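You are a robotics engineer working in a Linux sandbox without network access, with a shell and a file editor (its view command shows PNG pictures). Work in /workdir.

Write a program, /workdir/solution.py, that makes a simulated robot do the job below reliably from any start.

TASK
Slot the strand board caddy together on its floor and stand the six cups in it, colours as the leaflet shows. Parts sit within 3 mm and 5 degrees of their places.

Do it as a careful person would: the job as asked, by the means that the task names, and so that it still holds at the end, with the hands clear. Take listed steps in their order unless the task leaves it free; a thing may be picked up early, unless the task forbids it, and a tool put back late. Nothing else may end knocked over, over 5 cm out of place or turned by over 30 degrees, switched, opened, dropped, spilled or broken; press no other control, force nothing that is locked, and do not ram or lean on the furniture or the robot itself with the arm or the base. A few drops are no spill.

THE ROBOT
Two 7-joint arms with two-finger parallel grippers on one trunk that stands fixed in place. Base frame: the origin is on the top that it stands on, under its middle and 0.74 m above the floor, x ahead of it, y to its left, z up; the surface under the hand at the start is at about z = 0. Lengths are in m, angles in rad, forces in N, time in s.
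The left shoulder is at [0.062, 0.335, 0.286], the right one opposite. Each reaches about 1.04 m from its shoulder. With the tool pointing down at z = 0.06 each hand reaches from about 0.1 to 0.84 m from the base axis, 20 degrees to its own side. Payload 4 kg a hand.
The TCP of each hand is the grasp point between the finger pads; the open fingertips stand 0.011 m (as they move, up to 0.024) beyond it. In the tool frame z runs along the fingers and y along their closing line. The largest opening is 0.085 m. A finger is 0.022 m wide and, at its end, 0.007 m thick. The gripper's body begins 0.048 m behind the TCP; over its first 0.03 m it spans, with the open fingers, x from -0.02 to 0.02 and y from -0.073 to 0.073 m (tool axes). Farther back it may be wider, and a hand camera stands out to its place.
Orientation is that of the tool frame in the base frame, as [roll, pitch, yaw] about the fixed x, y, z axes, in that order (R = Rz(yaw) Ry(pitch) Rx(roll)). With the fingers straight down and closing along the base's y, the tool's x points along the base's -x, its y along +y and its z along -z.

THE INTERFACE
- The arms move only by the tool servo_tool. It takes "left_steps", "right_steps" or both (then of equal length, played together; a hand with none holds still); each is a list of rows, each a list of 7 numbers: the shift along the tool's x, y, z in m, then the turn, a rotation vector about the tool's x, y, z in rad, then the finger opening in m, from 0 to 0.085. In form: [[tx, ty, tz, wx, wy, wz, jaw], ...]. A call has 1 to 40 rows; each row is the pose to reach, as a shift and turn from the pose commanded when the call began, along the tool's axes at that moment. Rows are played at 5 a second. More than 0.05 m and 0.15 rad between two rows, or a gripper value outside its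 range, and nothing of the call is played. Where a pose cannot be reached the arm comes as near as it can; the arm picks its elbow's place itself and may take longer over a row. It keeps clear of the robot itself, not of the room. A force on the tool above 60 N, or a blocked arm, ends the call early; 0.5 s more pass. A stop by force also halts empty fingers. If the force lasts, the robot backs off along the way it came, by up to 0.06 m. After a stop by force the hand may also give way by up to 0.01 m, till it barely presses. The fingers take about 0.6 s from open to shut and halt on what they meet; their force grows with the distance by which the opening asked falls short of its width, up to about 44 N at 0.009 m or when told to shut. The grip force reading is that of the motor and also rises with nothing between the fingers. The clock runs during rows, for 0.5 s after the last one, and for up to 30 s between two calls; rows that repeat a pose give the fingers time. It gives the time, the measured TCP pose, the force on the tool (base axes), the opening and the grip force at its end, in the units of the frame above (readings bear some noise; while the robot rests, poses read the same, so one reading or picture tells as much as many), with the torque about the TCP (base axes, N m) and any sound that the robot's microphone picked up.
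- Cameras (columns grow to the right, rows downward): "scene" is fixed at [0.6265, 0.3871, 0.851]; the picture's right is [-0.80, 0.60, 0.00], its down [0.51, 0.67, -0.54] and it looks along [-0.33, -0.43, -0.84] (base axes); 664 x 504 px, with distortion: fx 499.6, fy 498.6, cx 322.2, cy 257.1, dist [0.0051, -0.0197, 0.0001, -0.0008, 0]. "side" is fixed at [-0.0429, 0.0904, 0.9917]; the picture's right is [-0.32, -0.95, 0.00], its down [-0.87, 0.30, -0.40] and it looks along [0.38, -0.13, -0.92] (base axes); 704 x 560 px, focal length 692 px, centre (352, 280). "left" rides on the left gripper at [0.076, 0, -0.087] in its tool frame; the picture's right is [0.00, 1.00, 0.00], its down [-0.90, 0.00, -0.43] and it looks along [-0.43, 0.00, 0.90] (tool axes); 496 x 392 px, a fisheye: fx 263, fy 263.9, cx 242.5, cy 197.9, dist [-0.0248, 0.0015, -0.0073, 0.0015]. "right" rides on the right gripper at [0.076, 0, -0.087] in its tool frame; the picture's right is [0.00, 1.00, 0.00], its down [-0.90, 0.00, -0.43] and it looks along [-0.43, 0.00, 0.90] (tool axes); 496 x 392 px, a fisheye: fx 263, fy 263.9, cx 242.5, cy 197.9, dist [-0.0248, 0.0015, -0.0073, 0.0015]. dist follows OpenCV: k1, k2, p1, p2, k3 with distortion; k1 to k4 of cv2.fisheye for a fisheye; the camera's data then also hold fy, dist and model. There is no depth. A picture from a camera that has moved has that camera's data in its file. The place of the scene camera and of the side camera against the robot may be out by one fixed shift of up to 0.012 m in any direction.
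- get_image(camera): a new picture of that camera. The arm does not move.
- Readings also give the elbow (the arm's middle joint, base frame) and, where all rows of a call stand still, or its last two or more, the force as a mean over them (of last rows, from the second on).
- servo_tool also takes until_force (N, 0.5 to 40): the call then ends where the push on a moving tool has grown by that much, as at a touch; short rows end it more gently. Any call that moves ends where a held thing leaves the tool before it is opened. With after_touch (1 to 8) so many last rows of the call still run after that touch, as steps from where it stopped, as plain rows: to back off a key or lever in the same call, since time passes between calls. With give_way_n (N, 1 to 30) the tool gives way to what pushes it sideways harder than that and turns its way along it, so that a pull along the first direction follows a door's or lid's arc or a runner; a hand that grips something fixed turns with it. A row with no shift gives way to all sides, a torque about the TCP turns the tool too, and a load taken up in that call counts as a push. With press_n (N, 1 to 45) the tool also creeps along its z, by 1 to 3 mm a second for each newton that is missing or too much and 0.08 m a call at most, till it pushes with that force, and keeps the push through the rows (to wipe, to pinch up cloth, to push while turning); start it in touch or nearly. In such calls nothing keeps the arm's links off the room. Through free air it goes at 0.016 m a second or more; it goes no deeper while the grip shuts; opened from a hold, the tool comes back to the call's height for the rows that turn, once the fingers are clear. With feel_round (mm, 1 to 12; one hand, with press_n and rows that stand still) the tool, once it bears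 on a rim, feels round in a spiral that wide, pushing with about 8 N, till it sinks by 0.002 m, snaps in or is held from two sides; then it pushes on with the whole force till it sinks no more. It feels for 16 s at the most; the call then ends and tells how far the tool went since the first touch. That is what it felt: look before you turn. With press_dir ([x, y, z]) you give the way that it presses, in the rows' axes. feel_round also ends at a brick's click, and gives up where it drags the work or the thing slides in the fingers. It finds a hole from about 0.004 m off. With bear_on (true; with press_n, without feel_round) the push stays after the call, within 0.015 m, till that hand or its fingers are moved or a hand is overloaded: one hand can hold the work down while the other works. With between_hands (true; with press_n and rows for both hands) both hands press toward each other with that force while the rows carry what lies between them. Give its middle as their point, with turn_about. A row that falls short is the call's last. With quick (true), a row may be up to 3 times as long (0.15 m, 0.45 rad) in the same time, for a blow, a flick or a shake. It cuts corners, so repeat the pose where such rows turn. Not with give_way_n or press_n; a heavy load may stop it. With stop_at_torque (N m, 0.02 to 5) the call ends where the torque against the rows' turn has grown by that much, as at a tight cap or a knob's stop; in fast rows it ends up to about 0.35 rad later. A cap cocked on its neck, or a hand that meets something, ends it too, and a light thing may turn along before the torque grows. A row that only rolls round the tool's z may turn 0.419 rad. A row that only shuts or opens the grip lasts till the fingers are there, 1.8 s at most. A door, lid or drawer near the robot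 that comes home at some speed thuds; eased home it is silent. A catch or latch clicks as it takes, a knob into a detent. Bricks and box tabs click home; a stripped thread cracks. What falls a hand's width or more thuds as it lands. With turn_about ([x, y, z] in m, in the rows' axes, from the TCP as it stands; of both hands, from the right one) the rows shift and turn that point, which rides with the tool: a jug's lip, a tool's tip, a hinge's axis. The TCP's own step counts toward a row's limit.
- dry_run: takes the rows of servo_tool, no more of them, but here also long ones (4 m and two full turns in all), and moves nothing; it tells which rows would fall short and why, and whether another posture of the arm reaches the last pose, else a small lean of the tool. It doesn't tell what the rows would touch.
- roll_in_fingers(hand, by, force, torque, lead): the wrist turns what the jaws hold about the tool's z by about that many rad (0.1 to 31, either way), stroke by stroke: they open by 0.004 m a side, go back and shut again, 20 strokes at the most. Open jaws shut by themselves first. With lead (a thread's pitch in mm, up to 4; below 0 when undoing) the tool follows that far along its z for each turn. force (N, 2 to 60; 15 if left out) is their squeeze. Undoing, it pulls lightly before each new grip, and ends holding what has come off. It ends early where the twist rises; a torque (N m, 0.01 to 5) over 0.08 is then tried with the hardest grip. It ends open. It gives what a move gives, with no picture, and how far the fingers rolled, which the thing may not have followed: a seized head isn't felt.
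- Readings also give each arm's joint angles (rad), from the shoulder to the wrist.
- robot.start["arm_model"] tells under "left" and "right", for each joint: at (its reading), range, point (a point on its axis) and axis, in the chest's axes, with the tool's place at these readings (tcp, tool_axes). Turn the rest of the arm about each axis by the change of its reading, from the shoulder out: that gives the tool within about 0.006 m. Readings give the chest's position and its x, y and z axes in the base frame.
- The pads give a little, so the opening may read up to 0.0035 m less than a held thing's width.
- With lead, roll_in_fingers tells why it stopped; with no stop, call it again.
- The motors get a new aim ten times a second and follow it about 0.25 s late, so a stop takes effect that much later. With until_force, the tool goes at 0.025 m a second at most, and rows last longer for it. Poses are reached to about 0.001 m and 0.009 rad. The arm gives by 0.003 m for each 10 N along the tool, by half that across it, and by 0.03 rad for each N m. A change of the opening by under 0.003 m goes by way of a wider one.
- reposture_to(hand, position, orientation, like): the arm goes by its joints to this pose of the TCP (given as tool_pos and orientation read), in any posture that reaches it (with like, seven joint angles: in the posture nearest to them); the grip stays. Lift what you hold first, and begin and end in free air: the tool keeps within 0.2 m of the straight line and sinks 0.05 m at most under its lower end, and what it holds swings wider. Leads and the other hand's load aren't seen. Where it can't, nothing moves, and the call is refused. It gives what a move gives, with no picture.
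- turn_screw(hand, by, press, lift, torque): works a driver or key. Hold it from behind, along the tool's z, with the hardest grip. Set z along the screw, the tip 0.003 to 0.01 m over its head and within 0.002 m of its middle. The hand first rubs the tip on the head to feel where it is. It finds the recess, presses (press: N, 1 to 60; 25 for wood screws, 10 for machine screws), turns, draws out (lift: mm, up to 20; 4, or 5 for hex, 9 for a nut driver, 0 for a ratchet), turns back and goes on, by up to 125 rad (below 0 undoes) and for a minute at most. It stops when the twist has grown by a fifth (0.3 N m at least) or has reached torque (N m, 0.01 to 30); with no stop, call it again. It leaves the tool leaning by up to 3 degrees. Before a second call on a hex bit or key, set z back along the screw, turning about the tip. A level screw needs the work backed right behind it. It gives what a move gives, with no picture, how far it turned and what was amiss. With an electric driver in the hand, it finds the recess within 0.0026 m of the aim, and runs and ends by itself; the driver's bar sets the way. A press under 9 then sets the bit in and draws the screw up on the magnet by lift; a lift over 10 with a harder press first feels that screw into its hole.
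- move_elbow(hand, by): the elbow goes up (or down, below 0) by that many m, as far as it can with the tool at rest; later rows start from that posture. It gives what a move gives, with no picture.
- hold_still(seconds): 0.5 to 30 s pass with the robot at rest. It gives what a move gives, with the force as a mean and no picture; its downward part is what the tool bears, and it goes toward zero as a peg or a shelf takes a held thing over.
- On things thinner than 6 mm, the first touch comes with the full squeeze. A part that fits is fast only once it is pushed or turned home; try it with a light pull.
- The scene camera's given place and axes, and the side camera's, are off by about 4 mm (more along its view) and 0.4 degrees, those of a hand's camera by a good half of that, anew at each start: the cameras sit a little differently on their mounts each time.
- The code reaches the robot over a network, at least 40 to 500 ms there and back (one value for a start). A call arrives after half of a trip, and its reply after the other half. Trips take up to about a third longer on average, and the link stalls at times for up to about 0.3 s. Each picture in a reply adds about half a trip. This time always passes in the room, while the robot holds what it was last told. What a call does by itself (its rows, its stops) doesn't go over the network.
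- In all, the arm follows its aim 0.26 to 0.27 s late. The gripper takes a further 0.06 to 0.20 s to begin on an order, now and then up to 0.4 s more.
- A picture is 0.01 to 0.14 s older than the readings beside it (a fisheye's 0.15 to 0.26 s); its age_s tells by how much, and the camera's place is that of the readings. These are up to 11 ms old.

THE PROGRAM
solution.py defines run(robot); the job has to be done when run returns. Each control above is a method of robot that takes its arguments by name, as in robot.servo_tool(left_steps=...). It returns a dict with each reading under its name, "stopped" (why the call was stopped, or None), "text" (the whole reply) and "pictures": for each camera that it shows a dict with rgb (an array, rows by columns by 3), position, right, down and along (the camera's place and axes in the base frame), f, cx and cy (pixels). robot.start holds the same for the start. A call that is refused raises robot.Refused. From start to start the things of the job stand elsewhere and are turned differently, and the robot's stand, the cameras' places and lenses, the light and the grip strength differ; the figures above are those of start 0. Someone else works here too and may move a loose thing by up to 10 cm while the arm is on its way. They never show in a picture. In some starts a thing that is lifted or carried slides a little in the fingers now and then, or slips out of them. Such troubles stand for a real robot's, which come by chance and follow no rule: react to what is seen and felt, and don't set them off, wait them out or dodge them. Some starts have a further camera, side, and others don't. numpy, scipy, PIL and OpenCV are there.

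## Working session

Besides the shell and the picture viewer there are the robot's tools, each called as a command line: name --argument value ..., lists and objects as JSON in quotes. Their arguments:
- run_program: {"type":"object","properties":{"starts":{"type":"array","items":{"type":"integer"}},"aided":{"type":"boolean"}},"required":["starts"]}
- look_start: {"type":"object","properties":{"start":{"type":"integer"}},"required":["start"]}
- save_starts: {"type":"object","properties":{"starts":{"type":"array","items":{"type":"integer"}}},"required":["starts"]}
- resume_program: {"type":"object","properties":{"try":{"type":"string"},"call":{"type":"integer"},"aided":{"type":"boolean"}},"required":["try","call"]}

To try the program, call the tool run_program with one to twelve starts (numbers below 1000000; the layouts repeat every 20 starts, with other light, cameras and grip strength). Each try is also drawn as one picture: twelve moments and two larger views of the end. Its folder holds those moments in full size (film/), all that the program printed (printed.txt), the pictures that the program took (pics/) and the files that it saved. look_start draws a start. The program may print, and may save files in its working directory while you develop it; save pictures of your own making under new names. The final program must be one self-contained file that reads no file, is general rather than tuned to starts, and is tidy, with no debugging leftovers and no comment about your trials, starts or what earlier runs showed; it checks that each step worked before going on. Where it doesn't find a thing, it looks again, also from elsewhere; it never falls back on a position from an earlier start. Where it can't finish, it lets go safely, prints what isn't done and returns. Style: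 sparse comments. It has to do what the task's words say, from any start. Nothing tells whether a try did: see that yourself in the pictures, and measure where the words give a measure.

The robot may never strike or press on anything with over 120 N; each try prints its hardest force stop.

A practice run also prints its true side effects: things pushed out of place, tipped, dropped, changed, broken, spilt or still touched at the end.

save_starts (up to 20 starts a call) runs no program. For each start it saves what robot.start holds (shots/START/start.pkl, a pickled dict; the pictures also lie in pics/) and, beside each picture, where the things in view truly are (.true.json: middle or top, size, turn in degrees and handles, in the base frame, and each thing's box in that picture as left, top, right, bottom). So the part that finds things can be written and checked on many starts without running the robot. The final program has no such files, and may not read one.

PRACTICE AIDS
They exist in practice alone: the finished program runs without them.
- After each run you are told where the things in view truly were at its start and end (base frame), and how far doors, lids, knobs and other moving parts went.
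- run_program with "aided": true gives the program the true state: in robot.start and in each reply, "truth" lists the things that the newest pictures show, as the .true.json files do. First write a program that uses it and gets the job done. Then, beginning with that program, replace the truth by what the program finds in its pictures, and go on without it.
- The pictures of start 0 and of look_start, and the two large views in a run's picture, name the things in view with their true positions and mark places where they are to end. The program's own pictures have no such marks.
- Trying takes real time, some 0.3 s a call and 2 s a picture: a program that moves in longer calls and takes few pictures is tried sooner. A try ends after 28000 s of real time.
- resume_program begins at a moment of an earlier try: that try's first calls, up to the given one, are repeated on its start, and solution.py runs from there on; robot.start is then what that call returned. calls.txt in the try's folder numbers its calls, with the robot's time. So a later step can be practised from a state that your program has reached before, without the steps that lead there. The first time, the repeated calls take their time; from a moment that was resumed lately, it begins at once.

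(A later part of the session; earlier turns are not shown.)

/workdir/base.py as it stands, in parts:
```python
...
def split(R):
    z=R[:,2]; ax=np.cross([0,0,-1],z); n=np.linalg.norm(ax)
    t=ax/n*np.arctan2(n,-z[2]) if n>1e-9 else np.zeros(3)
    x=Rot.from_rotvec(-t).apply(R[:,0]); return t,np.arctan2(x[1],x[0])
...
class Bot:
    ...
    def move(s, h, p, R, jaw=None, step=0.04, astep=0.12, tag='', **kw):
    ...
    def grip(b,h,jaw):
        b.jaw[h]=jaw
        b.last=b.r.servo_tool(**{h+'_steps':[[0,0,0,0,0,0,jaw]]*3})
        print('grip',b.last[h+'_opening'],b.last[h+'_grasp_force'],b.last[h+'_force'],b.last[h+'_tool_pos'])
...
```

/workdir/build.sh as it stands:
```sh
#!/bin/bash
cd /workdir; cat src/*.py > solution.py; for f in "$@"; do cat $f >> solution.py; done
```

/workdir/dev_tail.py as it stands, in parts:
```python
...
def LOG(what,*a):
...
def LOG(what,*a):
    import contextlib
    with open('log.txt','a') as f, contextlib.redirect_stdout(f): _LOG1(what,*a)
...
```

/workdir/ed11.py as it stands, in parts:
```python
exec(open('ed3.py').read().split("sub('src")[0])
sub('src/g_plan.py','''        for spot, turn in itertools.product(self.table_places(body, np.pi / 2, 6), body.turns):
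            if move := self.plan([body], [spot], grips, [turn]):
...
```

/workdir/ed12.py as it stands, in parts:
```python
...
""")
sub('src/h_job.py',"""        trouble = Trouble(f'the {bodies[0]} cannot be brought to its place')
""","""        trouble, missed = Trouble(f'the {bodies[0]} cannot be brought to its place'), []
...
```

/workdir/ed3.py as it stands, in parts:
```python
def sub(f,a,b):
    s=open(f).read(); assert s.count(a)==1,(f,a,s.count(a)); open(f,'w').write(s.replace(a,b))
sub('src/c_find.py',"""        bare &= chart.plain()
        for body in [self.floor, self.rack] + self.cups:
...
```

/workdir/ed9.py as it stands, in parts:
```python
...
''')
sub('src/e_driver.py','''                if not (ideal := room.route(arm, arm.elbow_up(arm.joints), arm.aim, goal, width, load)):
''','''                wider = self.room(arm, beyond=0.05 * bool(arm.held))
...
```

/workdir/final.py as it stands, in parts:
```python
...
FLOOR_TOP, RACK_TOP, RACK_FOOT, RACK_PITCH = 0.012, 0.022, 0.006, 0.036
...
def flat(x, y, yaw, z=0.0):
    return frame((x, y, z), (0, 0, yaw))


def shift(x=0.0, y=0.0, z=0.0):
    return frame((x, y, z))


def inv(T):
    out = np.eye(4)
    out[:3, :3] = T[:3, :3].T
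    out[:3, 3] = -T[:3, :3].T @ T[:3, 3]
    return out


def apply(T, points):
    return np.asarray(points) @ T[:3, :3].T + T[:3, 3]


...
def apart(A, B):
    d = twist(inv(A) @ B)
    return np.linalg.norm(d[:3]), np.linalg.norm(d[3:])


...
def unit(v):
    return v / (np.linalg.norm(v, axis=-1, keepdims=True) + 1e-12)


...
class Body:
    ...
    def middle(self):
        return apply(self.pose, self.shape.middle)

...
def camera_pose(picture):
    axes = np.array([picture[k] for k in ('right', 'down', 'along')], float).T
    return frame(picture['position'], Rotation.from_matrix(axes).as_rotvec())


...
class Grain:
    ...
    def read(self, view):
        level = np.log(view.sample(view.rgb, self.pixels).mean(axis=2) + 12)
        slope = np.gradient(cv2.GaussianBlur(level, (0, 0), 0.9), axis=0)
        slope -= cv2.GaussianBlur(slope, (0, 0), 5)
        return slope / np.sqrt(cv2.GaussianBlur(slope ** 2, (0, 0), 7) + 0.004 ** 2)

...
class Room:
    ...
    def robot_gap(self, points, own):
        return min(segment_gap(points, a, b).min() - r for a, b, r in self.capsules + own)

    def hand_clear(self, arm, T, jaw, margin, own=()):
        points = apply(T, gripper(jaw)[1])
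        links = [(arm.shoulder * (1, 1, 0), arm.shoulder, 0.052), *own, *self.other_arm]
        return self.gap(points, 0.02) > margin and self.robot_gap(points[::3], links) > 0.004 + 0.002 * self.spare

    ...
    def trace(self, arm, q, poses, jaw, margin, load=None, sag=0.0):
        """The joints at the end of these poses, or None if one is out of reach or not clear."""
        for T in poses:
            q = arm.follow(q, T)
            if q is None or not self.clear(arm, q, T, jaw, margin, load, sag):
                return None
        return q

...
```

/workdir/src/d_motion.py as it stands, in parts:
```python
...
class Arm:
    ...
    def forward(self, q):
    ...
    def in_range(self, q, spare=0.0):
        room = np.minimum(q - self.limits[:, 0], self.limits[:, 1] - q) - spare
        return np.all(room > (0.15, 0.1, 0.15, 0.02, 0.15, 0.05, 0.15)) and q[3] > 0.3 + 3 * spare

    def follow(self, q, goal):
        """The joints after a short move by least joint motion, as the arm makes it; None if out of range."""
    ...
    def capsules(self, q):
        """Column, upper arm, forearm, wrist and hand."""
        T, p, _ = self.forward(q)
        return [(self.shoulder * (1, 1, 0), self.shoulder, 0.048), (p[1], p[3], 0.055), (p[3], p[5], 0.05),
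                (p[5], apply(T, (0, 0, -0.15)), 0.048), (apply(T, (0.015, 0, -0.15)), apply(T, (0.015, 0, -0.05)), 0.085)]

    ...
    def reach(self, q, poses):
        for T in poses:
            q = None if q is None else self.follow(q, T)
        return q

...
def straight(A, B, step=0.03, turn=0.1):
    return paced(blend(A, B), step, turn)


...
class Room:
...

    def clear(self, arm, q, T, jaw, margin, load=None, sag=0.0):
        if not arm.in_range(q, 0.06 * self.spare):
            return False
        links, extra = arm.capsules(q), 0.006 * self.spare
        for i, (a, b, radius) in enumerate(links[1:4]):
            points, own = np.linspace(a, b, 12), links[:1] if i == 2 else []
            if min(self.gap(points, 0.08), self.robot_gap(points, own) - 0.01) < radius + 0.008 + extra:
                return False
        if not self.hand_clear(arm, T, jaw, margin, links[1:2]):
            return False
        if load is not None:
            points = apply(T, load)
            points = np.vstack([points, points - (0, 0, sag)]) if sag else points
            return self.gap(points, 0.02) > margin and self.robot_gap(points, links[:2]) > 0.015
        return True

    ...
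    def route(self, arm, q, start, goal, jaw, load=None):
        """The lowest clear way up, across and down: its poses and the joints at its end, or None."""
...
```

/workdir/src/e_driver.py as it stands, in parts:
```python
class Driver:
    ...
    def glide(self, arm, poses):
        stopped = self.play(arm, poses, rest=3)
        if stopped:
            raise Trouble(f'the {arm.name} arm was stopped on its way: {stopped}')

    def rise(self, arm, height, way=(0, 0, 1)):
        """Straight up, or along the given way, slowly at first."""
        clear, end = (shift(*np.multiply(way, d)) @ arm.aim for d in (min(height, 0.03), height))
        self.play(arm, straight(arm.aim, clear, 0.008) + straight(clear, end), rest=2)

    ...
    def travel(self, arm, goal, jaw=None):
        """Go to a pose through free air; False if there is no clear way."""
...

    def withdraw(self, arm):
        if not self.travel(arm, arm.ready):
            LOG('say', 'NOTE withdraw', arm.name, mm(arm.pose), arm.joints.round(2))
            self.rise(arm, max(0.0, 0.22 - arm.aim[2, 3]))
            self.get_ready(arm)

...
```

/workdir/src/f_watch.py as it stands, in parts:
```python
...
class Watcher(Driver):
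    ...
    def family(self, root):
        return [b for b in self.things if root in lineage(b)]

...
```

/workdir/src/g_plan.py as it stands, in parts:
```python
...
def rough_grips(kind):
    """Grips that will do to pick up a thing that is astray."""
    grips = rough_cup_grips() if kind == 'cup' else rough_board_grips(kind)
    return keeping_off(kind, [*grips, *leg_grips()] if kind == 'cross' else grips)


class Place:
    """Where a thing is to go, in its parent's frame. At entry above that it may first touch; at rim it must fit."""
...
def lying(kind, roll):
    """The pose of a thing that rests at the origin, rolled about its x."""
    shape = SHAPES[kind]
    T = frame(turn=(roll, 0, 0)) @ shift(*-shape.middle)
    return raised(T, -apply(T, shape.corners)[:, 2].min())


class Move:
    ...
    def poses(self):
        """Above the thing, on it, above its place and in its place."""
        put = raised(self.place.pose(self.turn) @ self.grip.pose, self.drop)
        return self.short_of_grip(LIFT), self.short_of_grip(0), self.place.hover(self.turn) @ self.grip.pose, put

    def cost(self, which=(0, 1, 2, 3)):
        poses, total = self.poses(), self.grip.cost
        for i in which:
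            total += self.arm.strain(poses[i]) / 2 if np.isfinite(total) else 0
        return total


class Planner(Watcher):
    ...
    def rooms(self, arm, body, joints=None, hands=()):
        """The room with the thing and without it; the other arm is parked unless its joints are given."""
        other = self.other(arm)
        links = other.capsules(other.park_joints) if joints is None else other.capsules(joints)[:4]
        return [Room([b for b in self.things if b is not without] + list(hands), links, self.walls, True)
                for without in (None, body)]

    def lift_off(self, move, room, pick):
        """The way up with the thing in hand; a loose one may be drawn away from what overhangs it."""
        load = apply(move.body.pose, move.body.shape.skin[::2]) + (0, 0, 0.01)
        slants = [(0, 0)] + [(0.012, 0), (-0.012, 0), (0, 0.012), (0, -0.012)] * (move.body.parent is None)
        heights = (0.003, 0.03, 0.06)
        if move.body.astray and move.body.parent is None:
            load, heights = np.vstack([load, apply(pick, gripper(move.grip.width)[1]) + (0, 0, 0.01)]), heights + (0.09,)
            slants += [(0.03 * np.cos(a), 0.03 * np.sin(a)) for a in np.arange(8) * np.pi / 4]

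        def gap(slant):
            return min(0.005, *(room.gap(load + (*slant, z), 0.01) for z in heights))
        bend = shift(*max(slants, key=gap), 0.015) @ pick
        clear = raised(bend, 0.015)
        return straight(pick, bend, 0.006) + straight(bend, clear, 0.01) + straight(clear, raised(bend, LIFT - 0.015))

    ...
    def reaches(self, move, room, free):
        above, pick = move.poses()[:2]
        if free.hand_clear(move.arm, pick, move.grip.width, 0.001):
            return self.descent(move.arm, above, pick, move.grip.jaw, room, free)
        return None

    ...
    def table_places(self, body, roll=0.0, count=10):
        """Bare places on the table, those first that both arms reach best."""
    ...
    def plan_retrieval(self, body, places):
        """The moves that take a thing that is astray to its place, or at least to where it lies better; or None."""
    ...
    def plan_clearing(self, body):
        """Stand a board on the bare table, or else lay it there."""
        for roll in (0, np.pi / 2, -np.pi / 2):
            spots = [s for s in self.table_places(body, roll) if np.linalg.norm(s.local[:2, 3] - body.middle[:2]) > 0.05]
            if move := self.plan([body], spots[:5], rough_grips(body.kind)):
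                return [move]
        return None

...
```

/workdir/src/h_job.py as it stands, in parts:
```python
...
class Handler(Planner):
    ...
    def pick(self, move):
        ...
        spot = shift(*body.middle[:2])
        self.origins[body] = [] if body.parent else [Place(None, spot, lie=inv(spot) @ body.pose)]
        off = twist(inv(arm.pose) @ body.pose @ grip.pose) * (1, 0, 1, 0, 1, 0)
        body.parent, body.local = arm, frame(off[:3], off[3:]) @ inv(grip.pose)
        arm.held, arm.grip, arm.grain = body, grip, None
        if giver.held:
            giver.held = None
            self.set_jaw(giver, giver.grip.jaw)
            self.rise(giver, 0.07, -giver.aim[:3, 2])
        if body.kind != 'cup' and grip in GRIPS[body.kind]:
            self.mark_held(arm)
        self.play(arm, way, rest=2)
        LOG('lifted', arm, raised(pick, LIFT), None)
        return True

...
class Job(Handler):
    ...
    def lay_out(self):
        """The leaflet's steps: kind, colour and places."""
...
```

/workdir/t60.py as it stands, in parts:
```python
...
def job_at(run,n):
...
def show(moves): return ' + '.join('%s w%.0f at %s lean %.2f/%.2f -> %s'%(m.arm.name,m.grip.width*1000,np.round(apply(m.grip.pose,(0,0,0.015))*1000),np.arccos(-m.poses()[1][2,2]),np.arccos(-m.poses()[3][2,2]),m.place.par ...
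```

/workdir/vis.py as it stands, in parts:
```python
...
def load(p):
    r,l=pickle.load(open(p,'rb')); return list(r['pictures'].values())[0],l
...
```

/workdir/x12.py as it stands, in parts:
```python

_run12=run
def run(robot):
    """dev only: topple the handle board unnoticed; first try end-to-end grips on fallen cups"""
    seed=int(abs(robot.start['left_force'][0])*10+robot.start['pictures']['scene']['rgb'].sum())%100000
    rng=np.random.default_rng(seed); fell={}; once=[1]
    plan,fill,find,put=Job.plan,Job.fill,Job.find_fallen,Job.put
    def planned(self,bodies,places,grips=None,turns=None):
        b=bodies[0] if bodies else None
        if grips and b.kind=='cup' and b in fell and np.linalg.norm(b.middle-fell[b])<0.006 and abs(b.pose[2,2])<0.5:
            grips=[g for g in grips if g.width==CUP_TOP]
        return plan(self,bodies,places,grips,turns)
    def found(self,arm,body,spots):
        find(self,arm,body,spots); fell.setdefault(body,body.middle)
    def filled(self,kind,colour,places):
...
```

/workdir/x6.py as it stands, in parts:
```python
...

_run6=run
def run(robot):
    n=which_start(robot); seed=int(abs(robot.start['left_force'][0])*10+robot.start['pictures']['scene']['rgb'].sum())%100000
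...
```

```bash
cd /workdir && ./build.sh dev_tail.py && grep "keep#" runs/049_start356/log.txt | tail -2; cat > t83.py <<'E'
exec(open('t60.py').read())
import glob,time
run='runs/049_start356'; n=int(sorted(glob.glob(run+'/view*.pkl'))[-1][-7:-4])
job=job_at(run,n); job.lay_out(); job.active=job.arms[1]
a=job.active; a.joints,a.aim,a.pose=a.ready_joints,a.ready,a.ready
b=[b for b in job.things if b.astray][0]; print(b,b.middle)
for arm in job.arms:
    room,free=job.rooms(arm,b); job.known={}
    M=[Move(arm,b,g,Place(None,np.eye(4)),0) for g in rough_grips(b.kind)]
    A=[m for m in M if np.isfinite(m.cost((0,1)))]; B=[m for m in A if free.hand_clear(arm,m.poses()[1],m.grip.jaw,0.002)]
    C=[m for m in B if job.reaches(m,room,free) is not None]
    print(arm.name,len(M),len(A),len(B),len(C))
    for m in C[:8]:
        pick=m.poses()[1]; lifted=job.lift_off(m,free,pick)[-1]; q=job.reaches(m,room,free)
        q=free.trace(arm,q,[lifted],m.grip.jaw,0.002); load=apply(inv(m.grip.pose),b.shape.skin)
        print('  ',show([m])[:50],q is not None, 'robot gap of load %.3f'%free.robot_gap(apply(lifted,load),[]))
print([len(job.table_places(b,r)) for r in (0,np.pi/2)])
E
OMP_NUM_THREADS=1 python t83.py
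```

```text
   keep#76 end
   keep#77 end
handle board [0.12911003 0.23581038 0.0712274 ]
left 324 124 33 21
   left w20 at [-25.   7. 110.] lean 0.86/1.57 -> [0. True robot gap of load 0.146
   left w20 at [-27.  10. 110.] lean 0.90/1.57 -> [0. True robot gap of load 0.146
   left w20 at [-23.  10. 110.] lean 0.90/1.57 -> [0. True robot gap of load 0.146
   left w20 at [-25.   0. 110.] lean 0.86/1.57 -> [0. True robot gap of load 0.146
   left w20 at [-25.   7. 110.] lean 0.86/1.57 -> [0. True robot gap of load 0.146
   left w20 at [-25.   3. 110.] lean 0.90/1.57 -> [0. True robot gap of load 0.146
   left w20 at [-23.  10. 110.] lean 0.90/1.57 -> [0. True robot gap of load 0.146
   left w20 at [-25.   3. 110.] lean 0.90/1.57 -> [0. True robot gap of load 0.146
right 324 72 21 12
   right w20 at [-25.   7. 110.] lean 0.86/1.57 -> [0 True robot gap of load 0.006
   right w20 at [-25.   3. 110.] lean 0.90/1.57 -> [0 True robot gap of load 0.006
   right w20 at [-23.  10. 110.] lean 0.90/1.57 -> [0 True robot gap of load 0.006
   right w20 at [ 25.   3. 110.] lean 0.90/1.57 -> [0 True robot gap of load 0.006
   right w20 at [ 23.  10. 110.] lean 0.90/1.57 -> [0 True robot gap of load 0.006
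   right w20 at [ 25.   0. 110.] lean 0.86/1.57 -> [0 True robot gap of load 0.006
   right w20 at [ 25.   7. 110.] lean 0.86/1.57 -> [0 True robot gap of load 0.006
   right w20 at [ 25.   3. 110.] lean 0.90/1.57 -> [0 True robot gap of load 0.006
[0, 0]
```

```bash
cd /workdir && cat > ed13.py <<'E'
exec(open('ed3.py').read().split("sub('src")[0])
sub('src/g_plan.py',"""        load = apply(move.body.pose, move.body.shape.skin[::2]) + (0, 0, 0.01)
        slants""","""        load = skin = apply(move.body.pose, move.body.shape.skin[::2]) + (0, 0, 0.01)
        slants""")
sub('src/g_plan.py',"""        heights = (0.003, 0.03, 0.06)
""","""        heights, column = (0.003, 0.03, 0.06), move.arm.capsules(move.arm.joints)[:1]
""")
sub('src/g_plan.py',"""            return min(0.005, *(room.gap(load + (*slant, z), 0.01) for z in heights))
""","""            off_robot = room.robot_gap(skin + (*slant, 0.06), column) - 0.014
            return min(0.005, off_robot, *(room.gap(load + (*slant, z), 0.01) for z in heights))
""")
sub('src/h_job.py',"""            self.rise(giver, 0.07, -giver.aim[:3, 2])
""","""            self.back_off(giver)
""")
sub('src/e_driver.py',"""    def withdraw(self, arm):
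        if not self.travel(arm, arm.ready):
""","""    def back_off(self, arm):
        \"\"\"Draw the open hand back as far as the arm keeps clear of the room.\"\"\"
        way, room = straight(arm.aim, arm.aim @ shift(z=-0.07), 0.008), self.room(arm)
        joints = itertools.accumulate(way, lambda q, T: arm.reach(q, [T]), initial=arm.joints)
        count = len(list(itertools.takewhile(lambda q: q is not None and room.link_gap(arm, q) > 0.006, joints)))
        LOG('say', 'NOTE back off', count, len(way)) if count <= len(way) else 0
        self.play(arm, way[:max(count - 1, 5)], rest=2)

    def ease_out(self, arm):
        \"\"\"Shift the empty hand a little, to where it has a way back; False if there is no such place.\"\"\"
        room = self.room(arm)
        least = min(0.006, room.link_gap(arm, arm.joints) - 0.001)
        for size, way in itertools.product((0.02, 0.04, 0.07), itertools.product((0, 1, -1), repeat=3)):
            poses = straight(arm.aim, arm.aim @ shift(*size * unit(np.array(way))), 0.01)
            if poses and all(room.hand_clear(arm, T, arm.jaw, -0.002) for T in poses):
                q = arm.reach(arm.joints, poses)
                if q is not None and room.link_gap(arm, q) > least and room.route(arm, q, poses[-1], arm.ready, arm.jaw):
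                    LOG('say', 'NOTE ease out', size, way)
                    self.glide(arm, poses)
                    return True
        return False

    def withdraw(self, arm):
        if not (self.travel(arm, arm.ready) or self.ease_out(arm) and self.travel(arm, arm.ready)):
""")
sub('src/d_motion.py',"""    def clear(self, arm, q, T, jaw, margin, load=None, sag=0.0):
        if not arm.in_range(q, 0.06 * self.spare):
            return False
        links, extra = arm.capsules(q), 0.006 * self.spare
        for i, (a, b, radius) in enumerate(links[1:4]):
            points, own = np.linspace(a, b, 12), links[:1] if i == 2 else []
            if min(self.gap(points, 0.08), self.robot_gap(points, own) - 0.01) < radius + 0.008 + extra:
                return False
""","""    def link_gap(self, links):
        best = np.inf
        for i, (a, b, radius) in enumerate(links[1:4]):
            points, own = np.linspace(a, b, 12), links[:1] if i == 2 else []
            best = min(best, self.gap(points, 0.08) - radius, self.robot_gap(points, own) - 0.01 - radius)
        return best

    def clear(self, arm, q, T, jaw, margin, load=None, sag=0.0):
        links = arm.capsules(q)
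        if not arm.in_range(q, 0.06 * self.spare) or self.link_gap(links) < 0.008 + 0.006 * self.spare:
            return False
""")
s=open('src/e_driver.py').read()
s=s.replace("room.link_gap(arm, q)","room.link_gap(arm.capsules(q))").replace("room.link_gap(arm, arm.joints)","room.link_gap(arm.capsules(arm.joints))")
open('src/e_driver.py','w').write(s)
sub('src/e_driver.py',"""        way, room = straight(arm.aim, arm.aim @ shift(z=-0.07), 0.008), self.room(arm)
        joints = itertools.accumulate(way, lambda q, T: arm.reach(q, [T]), initial=arm.joints)
        count = len(list(itertools.takewhile(lambda q: q is not None and room.link_gap(arm.capsules(q)) > 0.006, joints)))
        LOG('say', 'NOTE back off', count, len(way)) if count <= len(way) else 0
        self.play(arm, way[:max(count - 1, 5)], rest=2)
""","""        way, room, q = [], self.room(arm), arm.joints
        for T in straight(arm.aim, arm.aim @ shift(z=-0.07), 0.008):
            q = arm.reach(q, [T])
            if len(way) > 3 and q is not None and room.link_gap(arm.capsules(q)) < 0.004:
                LOG('say', 'NOTE back off', len(way))
                break
            way.append(T)
        self.play(arm, way, rest=2)
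""")
sub('src/e_driver.py',"""        least = min(0.006, room.link_gap(arm.capsules(arm.joints)) - 0.001)
""","")
sub('src/e_driver.py',"""q is not None and room.link_gap(arm.capsules(q)) > least and room.route""","""q is not None and room.route""")
E
python ed13.py && ./build.sh dev_tail.py && cat >> t83.py <<'E'
t=time.time(); mv=job.plan_retrieval(b,job.stages[2][2]); print(mv and show(mv),time.time()-t)
run='runs/049_start347'; n=int(sorted(glob.glob(run+'/view*.pkl'))[-1][-7:-4])
job=job_at(run,n); a=job.arms[0]; print(job.walls)
for q in ([-0.96,0.09,-1.71,2.2,-0.64,0.25,2.47],[-1.41,0.15,-2.17,2.2,-0.32,0.31,2.19]):
    job.things=[b for b in job.things if b.kind!='handle']
    a.joints=np.array(q); a.aim=a.pose=a.forward(a.joints)[0]; a.jaw=0.055
    def play(arm,poses,**k):
        g=[]
        for T in poses: arm.joints=arm.follow(arm.joints,T); arm.aim=arm.pose=T; g.append(job.room(arm).link_gap(arm.capsules(arm.joints)))
        print('  play',len(poses),np.round(np.array(g)*1000),arm.joints.round(2))
    job.play=play
    print('gap',job.room(a).link_gap(a.capsules(a.joints)))
    if q[0]>-1: job.back_off(a)
    print('route',bool(job.room(a).route(a,a.joints,a.aim,a.ready,a.jaw))); t=time.time(); print(job.ease_out(a),time.time()-t)
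E
OMP_NUM_THREADS=1 python t83.py | tail -14
```

```text
   right w20 at [ 25.   7. 110.] lean 0.86/1.57 -> [0 True robot gap of load 0.031
   right w20 at [ 25.   3. 110.] lean 0.90/1.57 -> [0 True robot gap of load 0.031
[0, 0]
None 10.453401327133179
[0.783 0.431]
gap 0.01304659807970953
  play 4 [ 10.   2.  -8. -17.] [-1.38  0.16 -2.14  2.2  -0.38  0.3   2.23]
route False
  play 4 [-13.  -4.   5.   9.] [-1.08  0.1  -1.82  2.2  -0.61  0.26  2.44]
True 0.08688807487487793
gap -0.01327414753000001
route False
  play 4 [-9. -0. 10. 16.] [-1.14  0.08 -1.88  2.2  -0.58  0.28  2.43]
True 0.08198690414428711
```

```bash
cd /workdir && cat > ed14.py <<'E'
exec(open('ed3.py').read().split("sub('src")[0])
s=open('src/e_driver.py').read()
a=s.index("    def back_off(self, arm):"); b=s.index("    def ease_out(self, arm):")
s=s[:a]+'''    def part_hands(self, giver, taker):
        """Draw the open hand back as far as its arm keeps clear of the room, and the thing away by the rest."""
        way, start, room, q = [], giver.aim, self.room(giver), giver.joints
        for T in straight(start, start @ shift(z=-0.07), 0.008):
            q = giver.follow(q, T)
            if q is None or room.link_gap(giver.capsules(q)) < 0.006:
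                break
            way.append(T)
        self.play(giver, way, rest=2)
        rest = 0.06 - apart(start, giver.aim)[0]
        way = straight(taker.aim, shift(*rest * start[:3, 2]) @ taker.aim, 0.008)
        if rest > 0 and self.room(taker).trace(taker, taker.joints, way, taker.opening, -0.002) is not None:
            LOG('say', 'NOTE drawn away', rest)
            self.play(taker, way, rest=2)

'''+s[b:]
open('src/e_driver.py','w').write(s)
sub('src/h_job.py',"self.back_off(giver)","self.part_hands(giver, arm)")
sub('src/g_plan.py','''        """Stand a board on the bare table, or else lay it there."""
        for roll in (0, np.pi / 2, -np.pi / 2):
            spots = [s for s in self.table_places(body, roll) if np.linalg.norm(s.local[:2, 3] - body.middle[:2]) > 0.05]
''','''        """Lay a board on the empty rack, or else stand or lay it on the bare table."""
        rolls, empty = (0, np.pi / 2, -np.pi / 2), self.family(self.rack) == [self.rack]
        on_rack = [Place(None, self.rack.pose @ flat(0, 0, turn, RACK_TOP), lie=lying(body.kind, roll))
                   for turn in (0, np.pi / 2) for roll in rolls[1:] if empty]
        for spots in itertools.chain([on_rack], (self.table_places(body, roll) for roll in rolls)):
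            spots = [s for s in spots if np.linalg.norm(s.local[:2, 3] - body.middle[:2]) > 0.05]
''')
E
python ed14.py && ./build.sh dev_tail.py && sed -i 's/job.back_off(a)/(setattr(job.arms[1],"joints",job.arms[1].ready_joints),setattr(job.arms[1],"aim",job.arms[1].ready),job.part_hands(a,job.arms[1]))/' t83.py && OMP_NUM_THREADS=1 python t83.py | tail -12
```

```text
right w20 at [ 25.   7. 110.] lean 0.86/0.00 -> [273.7 204.6  22. ] 8.96812629699707
[0.783 0.431]
gap 0.01304659807970953
  play 1 [10.] [-1.04  0.1  -1.79  2.2  -0.61  0.25  2.44]
  play 9 [233. 233. 233. 233. 233. 233. 233. 233. 233.] [ 0.25  0.15  0.24  1.47 -0.04  1.53  0.14]
route True
  play 4 [14. 21. 21. 21.] [-0.45  0.1  -1.25  2.2  -0.66  0.19  2.47]
True 0.08490586280822754
gap -0.01327414753000001
route False
  play 4 [-9. -0. 10. 16.] [-1.14  0.08 -1.88  2.2  -0.58  0.28  2.43]
True 0.0893256664276123
```

```bash
cd /workdir && cat > ed15.py <<'E'
exec(open('ed3.py').read().split("sub('src")[0])
sub('src/e_driver.py',"""            q = giver.follow(q, T)
            if q is None or room.link_gap(giver.capsules(q)) < 0.006:
""","""            q = giver.reach(q, [T])
            if q is not None and room.link_gap(giver.capsules(q)) < 0.004:
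""")
sub('src/e_driver.py',"rest = 0.06 - apart(start, giver.aim)[0]","rest = 0.06 - apart(start, giver.pose)[0]")
E
python ed15.py; python - <<'E'
import json
P=[json.load(open('/workdir/runs/049_start%d/pics/000_scene.json'%s))['position'] for s in (347,356)]
x6=open('/workdir/x6.py').read().replace('_run6=run\ndef run(','_run6=run\ndef run_six(')
x12=open('/workdir/x12.py').read().replace('_run12=run\ndef run(','_run12=run\ndef run_twelve(')
open('/workdir/x13.py','w').write(x6+x12+'''
def run(robot):
    near=np.linalg.norm(np.array(%r)-robot.start['pictures']['scene']['position'],axis=1).min()<0.001
    (run_twelve if near else run_six)(robot)
'''%P)
E
python strip.py; cp final.py bak/final_050.py; cp -r src bak/src_050; ./build.sh dev_tail.py x13.py && python -c "import solution" && echo ok
```

```text
unused ['run']
2486 lines; longer than 130: 0 longest 126
ok
```

run_program --starts '[347,356,358,359,360,361,362,363,364,365]'

```text
start 347: the program ran to its end; ended at 1539 s after 582 calls; force stops 0; side effects: none; picture: runs/050_start347/film.png
truly, at the start (base frame, m): caddy floor middle [0.327, -0.161, 0.006], turned -20.0 degrees; caddy side middle [0.271, 0.106, 0.034], turned -82.0 degrees; caddy side middle [0.378, 0.122, 0.034], turned -82.0 degrees; cross board middle [0.307, 0.111, 0.028], turned -82.0 degrees; cross board middle [0.342, 0.116, 0.028], turned -82.0 degrees; cross board middle [0.414, 0.127, 0.028], turned -82.0 degrees; cross board middle [0.449, 0.132, 0.028], turned -82.0 degrees; handle board middle [0.485, 0.137, 0.066], turned -82.0 degrees; red parts cup middle [0.196, -0.375, 0.031], turned -28.0 degrees; red parts cup middle [0.359, -0.428, 0.031], turned 18.0 degrees; yellow parts cup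 middle [0.413, -0.338, 0.031], turned -149.0 degrees; yellow parts cup middle [0.381, -0.525, 0.031], turned -61.0 degrees; blue parts cup middle [0.515, -0.358, 0.031], turned 172.0 degrees; blue parts cup middle [0.08, -0.49, 0.031], turned 159.0 degrees; caddy leaflet middle [0.679, -0.19, 0.133], turned -89.0 degrees; spacer sleeve middle [0.385, -0.615, 0.011], turned -90.0 degrees
truly, at the end (base frame, m): caddy floor middle [0.327, -0.161, 0.006], turned -19.0 degrees; caddy side middle [0.348, -0.101, 0.029], turned -19.0 degrees; caddy side middle [0.307, -0.22, 0.029], turned -19.0 degrees; cross board middle [0.238, -0.129, 0.034], turned -109.0 degrees; cross board middle [0.298, -0.15, 0.034], turned -109.0 degrees; cross board middle [0.357, -0.171, 0.034], turned -109.0 degrees; cross board middle [0.417, -0.191, 0.034], turned -109.0 degrees; handle board middle [0.328, -0.16, 0.072], turned 161.0 degrees; red parts cup middle [0.258, -0.17, 0.043], turned 161.0 degrees; red parts cup middle [0.398, -0.151, 0.043], turned -19.0 degrees; yellow parts cup middle [0.338, -0.131, 0.043], turned -109.0 degrees; yellow parts cup middle [0.317, -0.19, 0.043], turned -19.0 degrees; blue parts cup middle [0.278, -0.111, 0.043], turned -109.0 degrees; blue parts cup middle [0.377, -0.211, 0.043], turned 71.0 degrees; slotted board holder middle [0.377, 0.122, 0.011], turned -82.0 degrees; caddy leaflet middle [0.679, -0.19, 0.133], turned -89.0 degrees
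The caddy is together and the six cups stand in it.

start 356: the program ran to its end; ended at 1028 s after 453 calls; force stops 0; side effects: none; picture: runs/050_start356/film.png
truly, at the start (base frame, m): caddy floor middle [0.3, -0.07, 0.006], turned -167.0 degrees; caddy side middle [0.171, 0.23, 0.034], turned -104.0 degrees; caddy side middle [0.276, 0.204, 0.034], turned -104.0 degrees; cross board middle [0.206, 0.221, 0.028], turned -104.0 degrees; cross board middle [0.241, 0.213, 0.028], turned -104.0 degrees; cross board middle [0.311, 0.195, 0.028], turned -104.0 degrees; cross board middle [0.346, 0.187, 0.028], turned -104.0 degrees; handle board middle [0.381, 0.178, 0.066], turned -104.0 degrees; red parts cup middle [0.488, -0.376, 0.031], turned 136.0 degrees; red parts cup middle [0.005, -0.212, 0.031], turned 175.0 degrees; yellow parts cup middle [0.399, -0.243, 0.031], turned 12.0 degrees; yellow parts cup middle [0.41, -0.5, 0.031], turned -36.0 degrees; blue parts cup middle [0.277, -0.263, 0.031], turned 49.0 degrees; blue parts cup middle [0.079, -0.106, 0.031], turned 132.0 degrees; caddy leaflet middle [0.562, -0.034, 0.133], turned -88.0 degrees; slotted board holder middle [0.276, 0.204, 0.011], turned -104.0 degrees
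truly, at the end (base frame, m): caddy floor middle [0.301, -0.072, 0.006], turned -166.0 degrees; caddy side middle [0.286, -0.01, 0.029], turned -167.0 degrees; caddy side middle [0.316, -0.133, 0.029], turned -167.0 degrees; cross board middle [0.393, -0.049, 0.034], turned -77.0 degrees; cross board middle [0.332, -0.064, 0.034], turned -76.0 degrees; cross board middle [0.27, -0.079, 0.034], turned -76.0 degrees; cross board middle [0.209, -0.093, 0.034], turned -77.0 degrees; handle board middle [0.301, -0.071, 0.072], turned 14.0 degrees; red parts cup middle [0.246, -0.116, 0.043], turned -166.0 degrees; red parts cup middle [0.356, -0.026, 0.043], turned 103.0 degrees; yellow parts cup middle [0.309, -0.102, 0.043], turned 13.0 degrees; yellow parts cup middle [0.294, -0.041, 0.043], turned 14.0 degrees; blue parts cup middle [0.232, -0.056, 0.043], turned 104.0 degrees; blue parts cup middle [0.37, -0.088, 0.043], turned -166.0 degrees; caddy leaflet middle [0.562, -0.034, 0.133], turned -88.0 degrees; slotted board holder middle [0.276, 0.204, 0.011], turned -104.0 degrees
The caddy is together and the six cups stand in it.

start 358: the program ran to its end; ended at 1144 s after 462 calls; force stops 0; side effects: none; picture: runs/050_start358/film.png
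truly, at the start (base frame, m): caddy floor middle [0.395, -0.218, 0.006], turned -98.0 degrees; caddy side middle [0.178, 0.07, 0.034], turned -91.0 degrees; caddy side middle [0.286, 0.068, 0.034], turned -91.0 degrees; cross board middle [0.214, 0.069, 0.028], turned -91.0 degrees; cross board middle [0.25, 0.069, 0.028], turned -91.0 degrees; cross board middle [0.322, 0.067, 0.028], turned -91.0 degrees; cross board middle [0.358, 0.066, 0.028], turned -91.0 degrees; handle board middle [0.394, 0.066, 0.066], turned -91.0 degrees; red parts cup middle [0.202, -0.333, 0.031], turned -15.0 degrees; red parts cup middle [0.21, -0.42, 0.031], turned 90.0 degrees; yellow parts cup middle [0.329, -0.51, 0.031], turned 30.0 degrees; yellow parts cup middle [0.532, -0.456, 0.031], turned 178.0 degrees; blue parts cup middle [0.441, -0.429, 0.031], turned 105.0 degrees; blue parts cup middle [0.095, -0.45, 0.031], turned -177.0 degrees; slotted board holder middle [0.286, 0.068, 0.011], turned -91.0 degrees; spacer sleeve middle [0.385, -0.615, 0.011], turned -90.0 degrees
truly, at the end (base frame, m): caddy floor middle [0.399, -0.218, 0.006], turned -99.0 degrees; caddy side middle [0.461, -0.229, 0.029], turned -100.0 degrees; caddy side middle [0.337, -0.208, 0.029], turned -100.0 degrees; cross board middle [0.383, -0.312, 0.034], turned 170.0 degrees; cross board middle [0.394, -0.249, 0.034], turned 170.0 degrees; cross board middle [0.404, -0.187, 0.034], turned 170.0 degrees; cross board middle [0.415, -0.125, 0.034], turned 170.0 degrees; handle board middle [0.399, -0.218, 0.072], turned -100.0 degrees; red parts cup middle [0.379, -0.152, 0.043], turned -100.0 degrees; red parts cup middle [0.42, -0.286, 0.043], turned 81.0 degrees; yellow parts cup middle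 [0.368, -0.213, 0.043], turned 81.0 degrees; yellow parts cup middle [0.43, -0.224, 0.043], turned 171.0 degrees; blue parts cup middle [0.356, -0.275, 0.043], turned 171.0 degrees; blue parts cup middle [0.441, -0.162, 0.043], turned -99.0 degrees; caddy leaflet middle [0.652, -0.131, 0.133], turned -94.0 degrees; slotted board holder middle [0.286, 0.068, 0.011], turned -91.0 degrees
The caddy is together and the six cups stand in it.

start 359: the program ran to its end; ended at 1138 s after 465 calls; force stops 0; side effects: none; picture: runs/050_start359/film.png
truly, at the start (base frame, m): caddy floor middle [0.255, -0.114, 0.006], turned -90.0 degrees; caddy side middle [0.157, 0.185, 0.034], turned -100.0 degrees; caddy side middle [0.263, 0.166, 0.034], turned -100.0 degrees; cross board middle [0.192, 0.179, 0.028], turned -100.0 degrees; cross board middle [0.228, 0.173, 0.028], turned -100.0 degrees; cross board middle [0.299, 0.16, 0.028], turned -100.0 degrees; cross board middle [0.334, 0.154, 0.028], turned -100.0 degrees; handle board middle [0.37, 0.148, 0.066], turned -100.0 degrees; red parts cup middle [0.288, -0.417, 0.031], turned 29.0 degrees; red parts cup middle [0.063, -0.195, 0.031], turned 17.0 degrees; yellow parts cup middle [0.495, -0.389, 0.031], turned 61.0 degrees; yellow parts cup middle [0.402, -0.55, 0.031], turned -67.0 degrees; blue parts cup middle [0.385, -0.314, 0.031], turned -86.0 degrees; blue parts cup middle [0.197, -0.33, 0.031], turned 5.0 degrees; caddy leaflet middle [0.567, -0.092, 0.133], turned -93.0 degrees; slotted board holder middle [0.263, 0.166, 0.011], turned -100.0 degrees
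truly, at the end (base frame, m): caddy floor middle [0.249, -0.129, 0.006], turned -88.0 degrees; caddy side middle [0.312, -0.126, 0.029], turned -88.0 degrees; caddy side middle [0.186, -0.131, 0.029], turned 92.0 degrees; cross board middle [0.248, -0.097, 0.034], turned -178.0 degrees; cross board middle [0.246, -0.034, 0.034], turned -178.0 degrees; cross board middle [0.25, -0.16, 0.034], turned -178.0 degrees; cross board middle [0.252, -0.223, 0.034], turned -178.0 degrees; handle board middle [0.249, -0.129, 0.072], turned -88.0 degrees; red parts cup middle [0.216, -0.067, 0.043], turned -88.0 degrees; red parts cup middle [0.282, -0.191, 0.043], turned -89.0 degrees; yellow parts cup middle [0.218, -0.13, 0.043], turned 2.0 degrees; yellow parts cup middle [0.281, -0.128, 0.043], turned 2.0 degrees; blue parts cup middle [0.279, -0.065, 0.043], turned 2.0 degrees; blue parts cup middle [0.219, -0.194, 0.043], turned -178.0 degrees; caddy leaflet middle [0.567, -0.092, 0.133], turned -93.0 degrees; slotted board holder middle [0.263, 0.166, 0.011], turned -100.0 degrees
The caddy is together and the six cups stand in it.

start 360: the program ran to its end; ended at 932 s after 422 calls; force stops 0; side effects: none; picture: runs/050_start360/film.png
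truly, at the start (base frame, m): caddy floor middle [0.215, -0.099, 0.006], turned -10.0 degrees; caddy side middle [0.305, 0.167, 0.034], turned -87.0 degrees; caddy side middle [0.413, 0.172, 0.034], turned -87.0 degrees; cross board middle [0.341, 0.169, 0.028], turned -87.0 degrees; cross board middle [0.377, 0.171, 0.028], turned -87.0 degrees; cross board middle [0.448, 0.174, 0.028], turned -87.0 degrees; cross board middle [0.484, 0.176, 0.028], turned -87.0 degrees; handle board middle [0.52, 0.178, 0.066], turned -87.0 degrees; red parts cup middle [0.45, -0.012, 0.031], turned -160.0 degrees; red parts cup middle [0.352, -0.28, 0.031], turned -129.0 degrees; yellow parts cup middle [0.523, -0.374, 0.031], turned -163.0 degrees; yellow parts cup middle [0.297, -0.401, 0.031], turned -74.0 degrees; blue parts cup middle [0.501, -0.25, 0.031], turned 157.0 degrees; blue parts cup middle [0.413, -0.142, 0.031], turned -156.0 degrees; slotted board holder middle [0.413, 0.172, 0.011], turned -87.0 degrees; spacer sleeve middle [0.385, -0.465, 0.011], turned -90.0 degrees
truly, at the end (base frame, m): caddy floor middle [0.218, -0.102, 0.006], turned -9.0 degrees; caddy side middle [0.228, -0.04, 0.029], turned -9.0 degrees; caddy side middle [0.208, -0.164, 0.029], turned 171.0 degrees; cross board middle [0.311, -0.117, 0.034], turned -99.0 degrees; cross board middle [0.249, -0.107, 0.034], turned -99.0 degrees; cross board middle [0.187, -0.097, 0.034], turned -99.0 degrees; cross board middle [0.125, -0.086, 0.034], turned -99.0 degrees; handle board middle [0.218, -0.102, 0.072], turned 171.0 degrees; red parts cup middle [0.15, -0.123, 0.043], turned 171.0 degrees; red parts cup middle [0.285, -0.081, 0.043], turned 170.0 degrees; yellow parts cup middle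 [0.222, -0.07, 0.043], turned -99.0 degrees; yellow parts cup middle [0.212, -0.134, 0.043], turned -9.0 degrees; blue parts cup middle [0.275, -0.143, 0.043], turned 171.0 degrees; blue parts cup middle [0.161, -0.059, 0.043], turned 171.0 degrees; flanged bush middle [0.25, -0.475, 0.015], turned -90.0 degrees; slotted board holder middle [0.414, 0.173, 0.011], turned -87.0 degrees
The caddy is together and the six cups stand in it.

start 361: the program ran to its end; ended at 1280 s after 492 calls; force stops 0; side effects: none; picture: runs/050_start361/film.png
truly, at the start (base frame, m): caddy floor middle [0.375, -0.048, 0.006], turned 79.0 degrees; caddy side middle [0.249, 0.245, 0.034], turned -94.0 degrees; caddy side middle [0.357, 0.238, 0.034], turned -94.0 degrees; cross board middle [0.285, 0.243, 0.028], turned -94.0 degrees; cross board middle [0.321, 0.24, 0.028], turned -94.0 degrees; cross board middle [0.393, 0.235, 0.028], turned -94.0 degrees; cross board middle [0.429, 0.233, 0.028], turned -94.0 degrees; handle board middle [0.465, 0.23, 0.066], turned -94.0 degrees; red parts cup middle [0.437, -0.41, 0.031], turned 43.0 degrees; red parts cup middle [0.127, -0.116, 0.031], turned 116.0 degrees; yellow parts cup middle [0.301, -0.227, 0.031], turned -161.0 degrees; yellow parts cup middle [0.251, -0.356, 0.031], turned 126.0 degrees; blue parts cup middle [0.44, -0.292, 0.031], turned 30.0 degrees; blue parts cup middle [0.136, -0.248, 0.031], turned -160.0 degrees; caddy leaflet middle [0.61, -0.074, 0.133], turned -91.0 degrees; slotted board holder middle [0.357, 0.238, 0.011], turned -94.0 degrees
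truly, at the end (base frame, m): caddy floor middle [0.382, -0.042, 0.006], turned 79.0 degrees; caddy side middle [0.32, -0.03, 0.029], turned -101.0 degrees; caddy side middle [0.444, -0.054, 0.029], turned -101.0 degrees; cross board middle [0.365, -0.134, 0.034], turned 169.0 degrees; cross board middle [0.377, -0.072, 0.034], turned 169.0 degrees; cross board middle [0.389, -0.011, 0.034], turned 169.0 degrees; cross board middle [0.4, 0.051, 0.034], turned 169.0 degrees; handle board middle [0.383, -0.041, 0.072], turned -101.0 degrees; red parts cup middle [0.402, -0.109, 0.043], turned 79.0 degrees; red parts cup middle [0.363, 0.025, 0.043], turned 169.0 degrees; yellow parts cup middle [0.352, -0.036, 0.043], turned -101.0 degrees; yellow parts cup middle [0.414, -0.048, 0.043], turned 169.0 degrees; blue parts cup middle [0.695, -0.556, 0.025], turned -6.0 degrees; blue parts cup middle [0.425, 0.014, 0.043], turned -101.0 degrees; caddy leaflet middle [0.61, -0.074, 0.133], turned -91.0 degrees; slotted board holder middle [0.358, 0.238, 0.011], turned -94.0 degrees
Going on, though the blue cup has fallen and is not to be seen.
Going on, though a blue cup is missing.
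Going on, though a blue cup is missing.
Not in place: blue cup.

start 362: the program ran to its end; ended at 1239 s after 519 calls; force stops 0; side effects: none; picture: runs/050_start362/film.png
truly, at the start (base frame, m): caddy floor middle [0.315, -0.15, 0.006], turned -90.0 degrees; caddy side middle [0.159, 0.162, 0.034], turned -87.0 degrees; caddy side middle [0.267, 0.168, 0.034], turned -87.0 degrees; cross board middle [0.195, 0.164, 0.028], turned -87.0 degrees; cross board middle [0.231, 0.166, 0.028], turned -87.0 degrees; cross board middle [0.303, 0.17, 0.028], turned -87.0 degrees; cross board middle [0.339, 0.173, 0.028], turned -87.0 degrees; handle board middle [0.375, 0.175, 0.066], turned -87.0 degrees; red parts cup middle [0.171, -0.203, 0.031], turned -60.0 degrees; red parts cup middle [0.254, -0.382, 0.031], turned -91.0 degrees; yellow parts cup middle [0.404, -0.523, 0.031], turned 57.0 degrees; yellow parts cup middle [0.267, -0.463, 0.031], turned -77.0 degrees; blue parts cup middle [0.444, -0.218, 0.031], turned 93.0 degrees; blue parts cup middle [0.457, -0.371, 0.031], turned -22.0 degrees; caddy leaflet middle [0.598, -0.088, 0.133], turned -92.0 degrees; spacer sleeve middle [0.335, -0.565, 0.011], turned -90.0 degrees
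truly, at the end (base frame, m): caddy floor middle [0.316, -0.152, 0.006], turned -90.0 degrees; caddy side middle [0.253, -0.152, 0.029], turned -90.0 degrees; caddy side middle [0.379, -0.152, 0.029], turned -90.0 degrees; cross board middle [0.317, -0.12, 0.034], turned -180.0 degrees; cross board middle [0.316, -0.246, 0.034], turned -180.0 degrees; cross board middle [0.316, -0.183, 0.034], turned -180.0 degrees; cross board middle [0.317, -0.057, 0.034], turned -180.0 degrees; handle board middle [0.316, -0.152, 0.072], turned 90.0 degrees; red parts cup middle [0.285, -0.089, 0.043], turned 0.0 degrees; red parts cup middle [0.348, -0.216, 0.043], turned 91.0 degrees; yellow parts cup middle [0.349, -0.152, 0.043], turned 90.0 degrees; yellow parts cup middle [0.286, -0.152, 0.043], turned 0.0 degrees; blue parts cup middle [0.286, -0.216, 0.043], turned 90.0 degrees; blue parts cup middle [0.349, -0.088, 0.043], turned 0.0 degrees; caddy leaflet middle [0.599, -0.088, 0.133], turned -91.0 degrees; slotted board holder middle [0.268, 0.168, 0.011], turned -87.0 degrees
The caddy is together and the six cups stand in it.

start 363: the program ran to its end; ended at 1112 s after 443 calls; force stops 0; side effects: none; picture: runs/050_start363/film.png
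truly, at the start (base frame, m): caddy floor middle [0.415, -0.224, 0.006], turned -17.0 degrees; caddy side middle [0.148, 0.127, 0.034], turned -106.0 degrees; caddy side middle [0.252, 0.098, 0.034], turned -106.0 degrees; cross board middle [0.183, 0.117, 0.028], turned -106.0 degrees; cross board middle [0.217, 0.107, 0.028], turned -106.0 degrees; cross board middle [0.286, 0.088, 0.028], turned -106.0 degrees; cross board middle [0.321, 0.078, 0.028], turned -106.0 degrees; handle board middle [0.356, 0.068, 0.066], turned -106.0 degrees; red parts cup middle [0.209, -0.11, 0.031], turned 138.0 degrees; red parts cup middle [0.231, -0.394, 0.031], turned 144.0 degrees; yellow parts cup middle [0.352, -0.422, 0.031], turned 17.0 degrees; yellow parts cup middle [0.285, -0.517, 0.031], turned -168.0 degrees; blue parts cup middle [0.467, -0.387, 0.031], turned 89.0 degrees; blue parts cup middle [0.376, -0.538, 0.031], turned 132.0 degrees; caddy leaflet middle [0.672, -0.235, 0.133], turned -88.0 degrees; spacer sleeve middle [0.385, -0.615, 0.011], turned -90.0 degrees
truly, at the end (base frame, m): caddy floor middle [0.412, -0.225, 0.006], turned -17.0 degrees; caddy side middle [0.394, -0.286, 0.029], turned 163.0 degrees; caddy side middle [0.429, -0.165, 0.029], turned -17.0 degrees; cross board middle [0.441, -0.234, 0.034], turned -107.0 degrees; cross board middle [0.321, -0.198, 0.034], turned -107.0 degrees; cross board middle [0.381, -0.216, 0.034], turned -107.0 degrees; cross board middle [0.502, -0.252, 0.034], turned -107.0 degrees; handle board middle [0.411, -0.225, 0.072], turned 164.0 degrees; red parts cup middle [0.343, -0.238, 0.043], turned -107.0 degrees; red parts cup middle [0.481, -0.212, 0.043], turned -106.0 degrees; yellow parts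 cup middle [0.403, -0.255, 0.043], turned 73.0 degrees; yellow parts cup middle [0.421, -0.196, 0.043], turned -107.0 degrees; blue parts cup middle [0.464, -0.273, 0.043], turned 73.0 degrees; blue parts cup middle [0.361, -0.177, 0.043], turned 164.0 degrees; caddy leaflet middle [0.672, -0.235, 0.133], turned -88.0 degrees
The caddy is together and the six cups stand in it.

start 364: the program ran to its end; ended at 1068 s after 454 calls; force stops 0; side effects: none; picture: runs/050_start364/film.png
truly, at the start (base frame, m): caddy floor middle [0.339, -0.183, 0.006], turned -103.0 degrees; caddy side middle [0.244, 0.091, 0.034], turned -73.0 degrees; caddy side middle [0.347, 0.123, 0.034], turned -73.0 degrees; cross board middle [0.278, 0.102, 0.028], turned -73.0 degrees; cross board middle [0.312, 0.113, 0.028], turned -73.0 degrees; cross board middle [0.381, 0.134, 0.028], turned -73.0 degrees; cross board middle [0.416, 0.145, 0.028], turned -73.0 degrees; handle board middle [0.45, 0.155, 0.066], turned -73.0 degrees; red parts cup middle [0.287, -0.53, 0.031], turned -53.0 degrees; red parts cup middle [0.581, -0.465, 0.031], turned 8.0 degrees; yellow parts cup middle [0.093, -0.188, 0.031], turned -104.0 degrees; yellow parts cup middle [0.161, -0.392, 0.031], turned -154.0 degrees; blue parts cup middle [0.48, -0.375, 0.031], turned -86.0 degrees; blue parts cup middle [0.323, -0.429, 0.031], turned 117.0 degrees; caddy leaflet middle [0.67, -0.192, 0.133], turned -91.0 degrees; slotted board holder middle [0.347, 0.123, 0.011], turned -73.0 degrees
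truly, at the end (base frame, m): caddy floor middle [0.336, -0.183, 0.006], turned -103.0 degrees; caddy side middle [0.397, -0.197, 0.029], turned -103.0 degrees; caddy side middle [0.274, -0.169, 0.029], turned -103.0 degrees; cross board middle [0.328, -0.213, 0.034], turned 167.0 degrees; cross board middle [0.342, -0.152, 0.034], turned 167.0 degrees; cross board middle [0.357, -0.091, 0.034], turned 167.0 degrees; cross board middle [0.314, -0.275, 0.034], turned 167.0 degrees; handle board middle [0.335, -0.183, 0.072], turned -103.0 degrees; red parts cup middle [0.352, -0.251, 0.043], turned 78.0 degrees; red parts cup middle [0.318, -0.114, 0.043], turned 77.0 degrees; yellow parts cup middle [0.305, -0.176, 0.043], turned -103.0 degrees; yellow parts cup middle [0.365, -0.19, 0.043], turned -103.0 degrees; blue parts cup middle [0.381, -0.128, 0.043], turned -13.0 degrees; blue parts cup middle [0.29, -0.236, 0.043], turned 166.0 degrees; caddy leaflet middle [0.67, -0.192, 0.133], turned -91.0 degrees; slotted board holder middle [0.347, 0.123, 0.011], turned -72.0 degrees
The caddy is together and the six cups stand in it.

start 365: the program ran to its end; ended at 1325 s after 462 calls; force stops 0; side effects: none; picture: runs/050_start365/film.png
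truly, at the start (base frame, m): caddy floor middle [0.338, 0.013, 0.006], turned -95.0 degrees; caddy side middle [0.206, 0.332, 0.034], turned -103.0 degrees; caddy side middle [0.311, 0.307, 0.034], turned -103.0 degrees; cross board middle [0.241, 0.324, 0.028], turned -103.0 degrees; cross board middle [0.276, 0.315, 0.028], turned -103.0 degrees; cross board middle [0.346, 0.298, 0.028], turned -103.0 degrees; cross board middle [0.381, 0.29, 0.028], turned -103.0 degrees; handle board middle [0.416, 0.282, 0.066], turned -103.0 degrees; red parts cup middle [0.157, -0.057, 0.031], turned 54.0 degrees; red parts cup middle [0.428, -0.327, 0.031], turned -82.0 degrees; yellow parts cup middle [0.538, -0.316, 0.031], turned 94.0 degrees; yellow parts cup middle [0.334, -0.267, 0.031], turned -165.0 degrees; blue parts cup middle [0.437, -0.213, 0.031], turned -107.0 degrees; blue parts cup middle [0.225, -0.218, 0.031], turned -111.0 degrees; caddy leaflet middle [0.625, -0.003, 0.133], turned -82.0 degrees; slotted board holder middle [0.311, 0.307, 0.011], turned -103.0 degrees
truly, at the end (base frame, m): caddy floor middle [0.338, 0.013, 0.006], turned -95.0 degrees; caddy side middle [0.275, 0.018, 0.029], turned -95.0 degrees; caddy side middle [0.401, 0.008, 0.029], turned -95.0 degrees; cross board middle [0.33, -0.081, 0.034], turned 175.0 degrees; cross board middle [0.335, -0.019, 0.034], turned 175.0 degrees; cross board middle [0.34, 0.044, 0.034], turned 175.0 degrees; cross board middle [0.346, 0.107, 0.034], turned 175.0 degrees; handle board middle [0.337, 0.013, 0.072], turned -95.0 degrees; red parts cup middle [0.365, -0.051, 0.043], turned -5.0 degrees; red parts cup middle [0.312, 0.078, 0.043], turned 176.0 degrees; yellow parts cup middle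 [0.307, 0.015, 0.043], turned 175.0 degrees; yellow parts cup middle [0.37, 0.01, 0.043], turned -5.0 degrees; blue parts cup middle [0.301, -0.047, 0.043], turned -95.0 degrees; blue parts cup middle [0.374, 0.073, 0.043], turned -95.0 degrees; caddy leaflet middle [0.625, -0.003, 0.133], turned -82.0 degrees; slotted board holder middle [0.311, 0.307, 0.011], turned -104.0 degrees
The caddy is together and the six cups stand in it.
```

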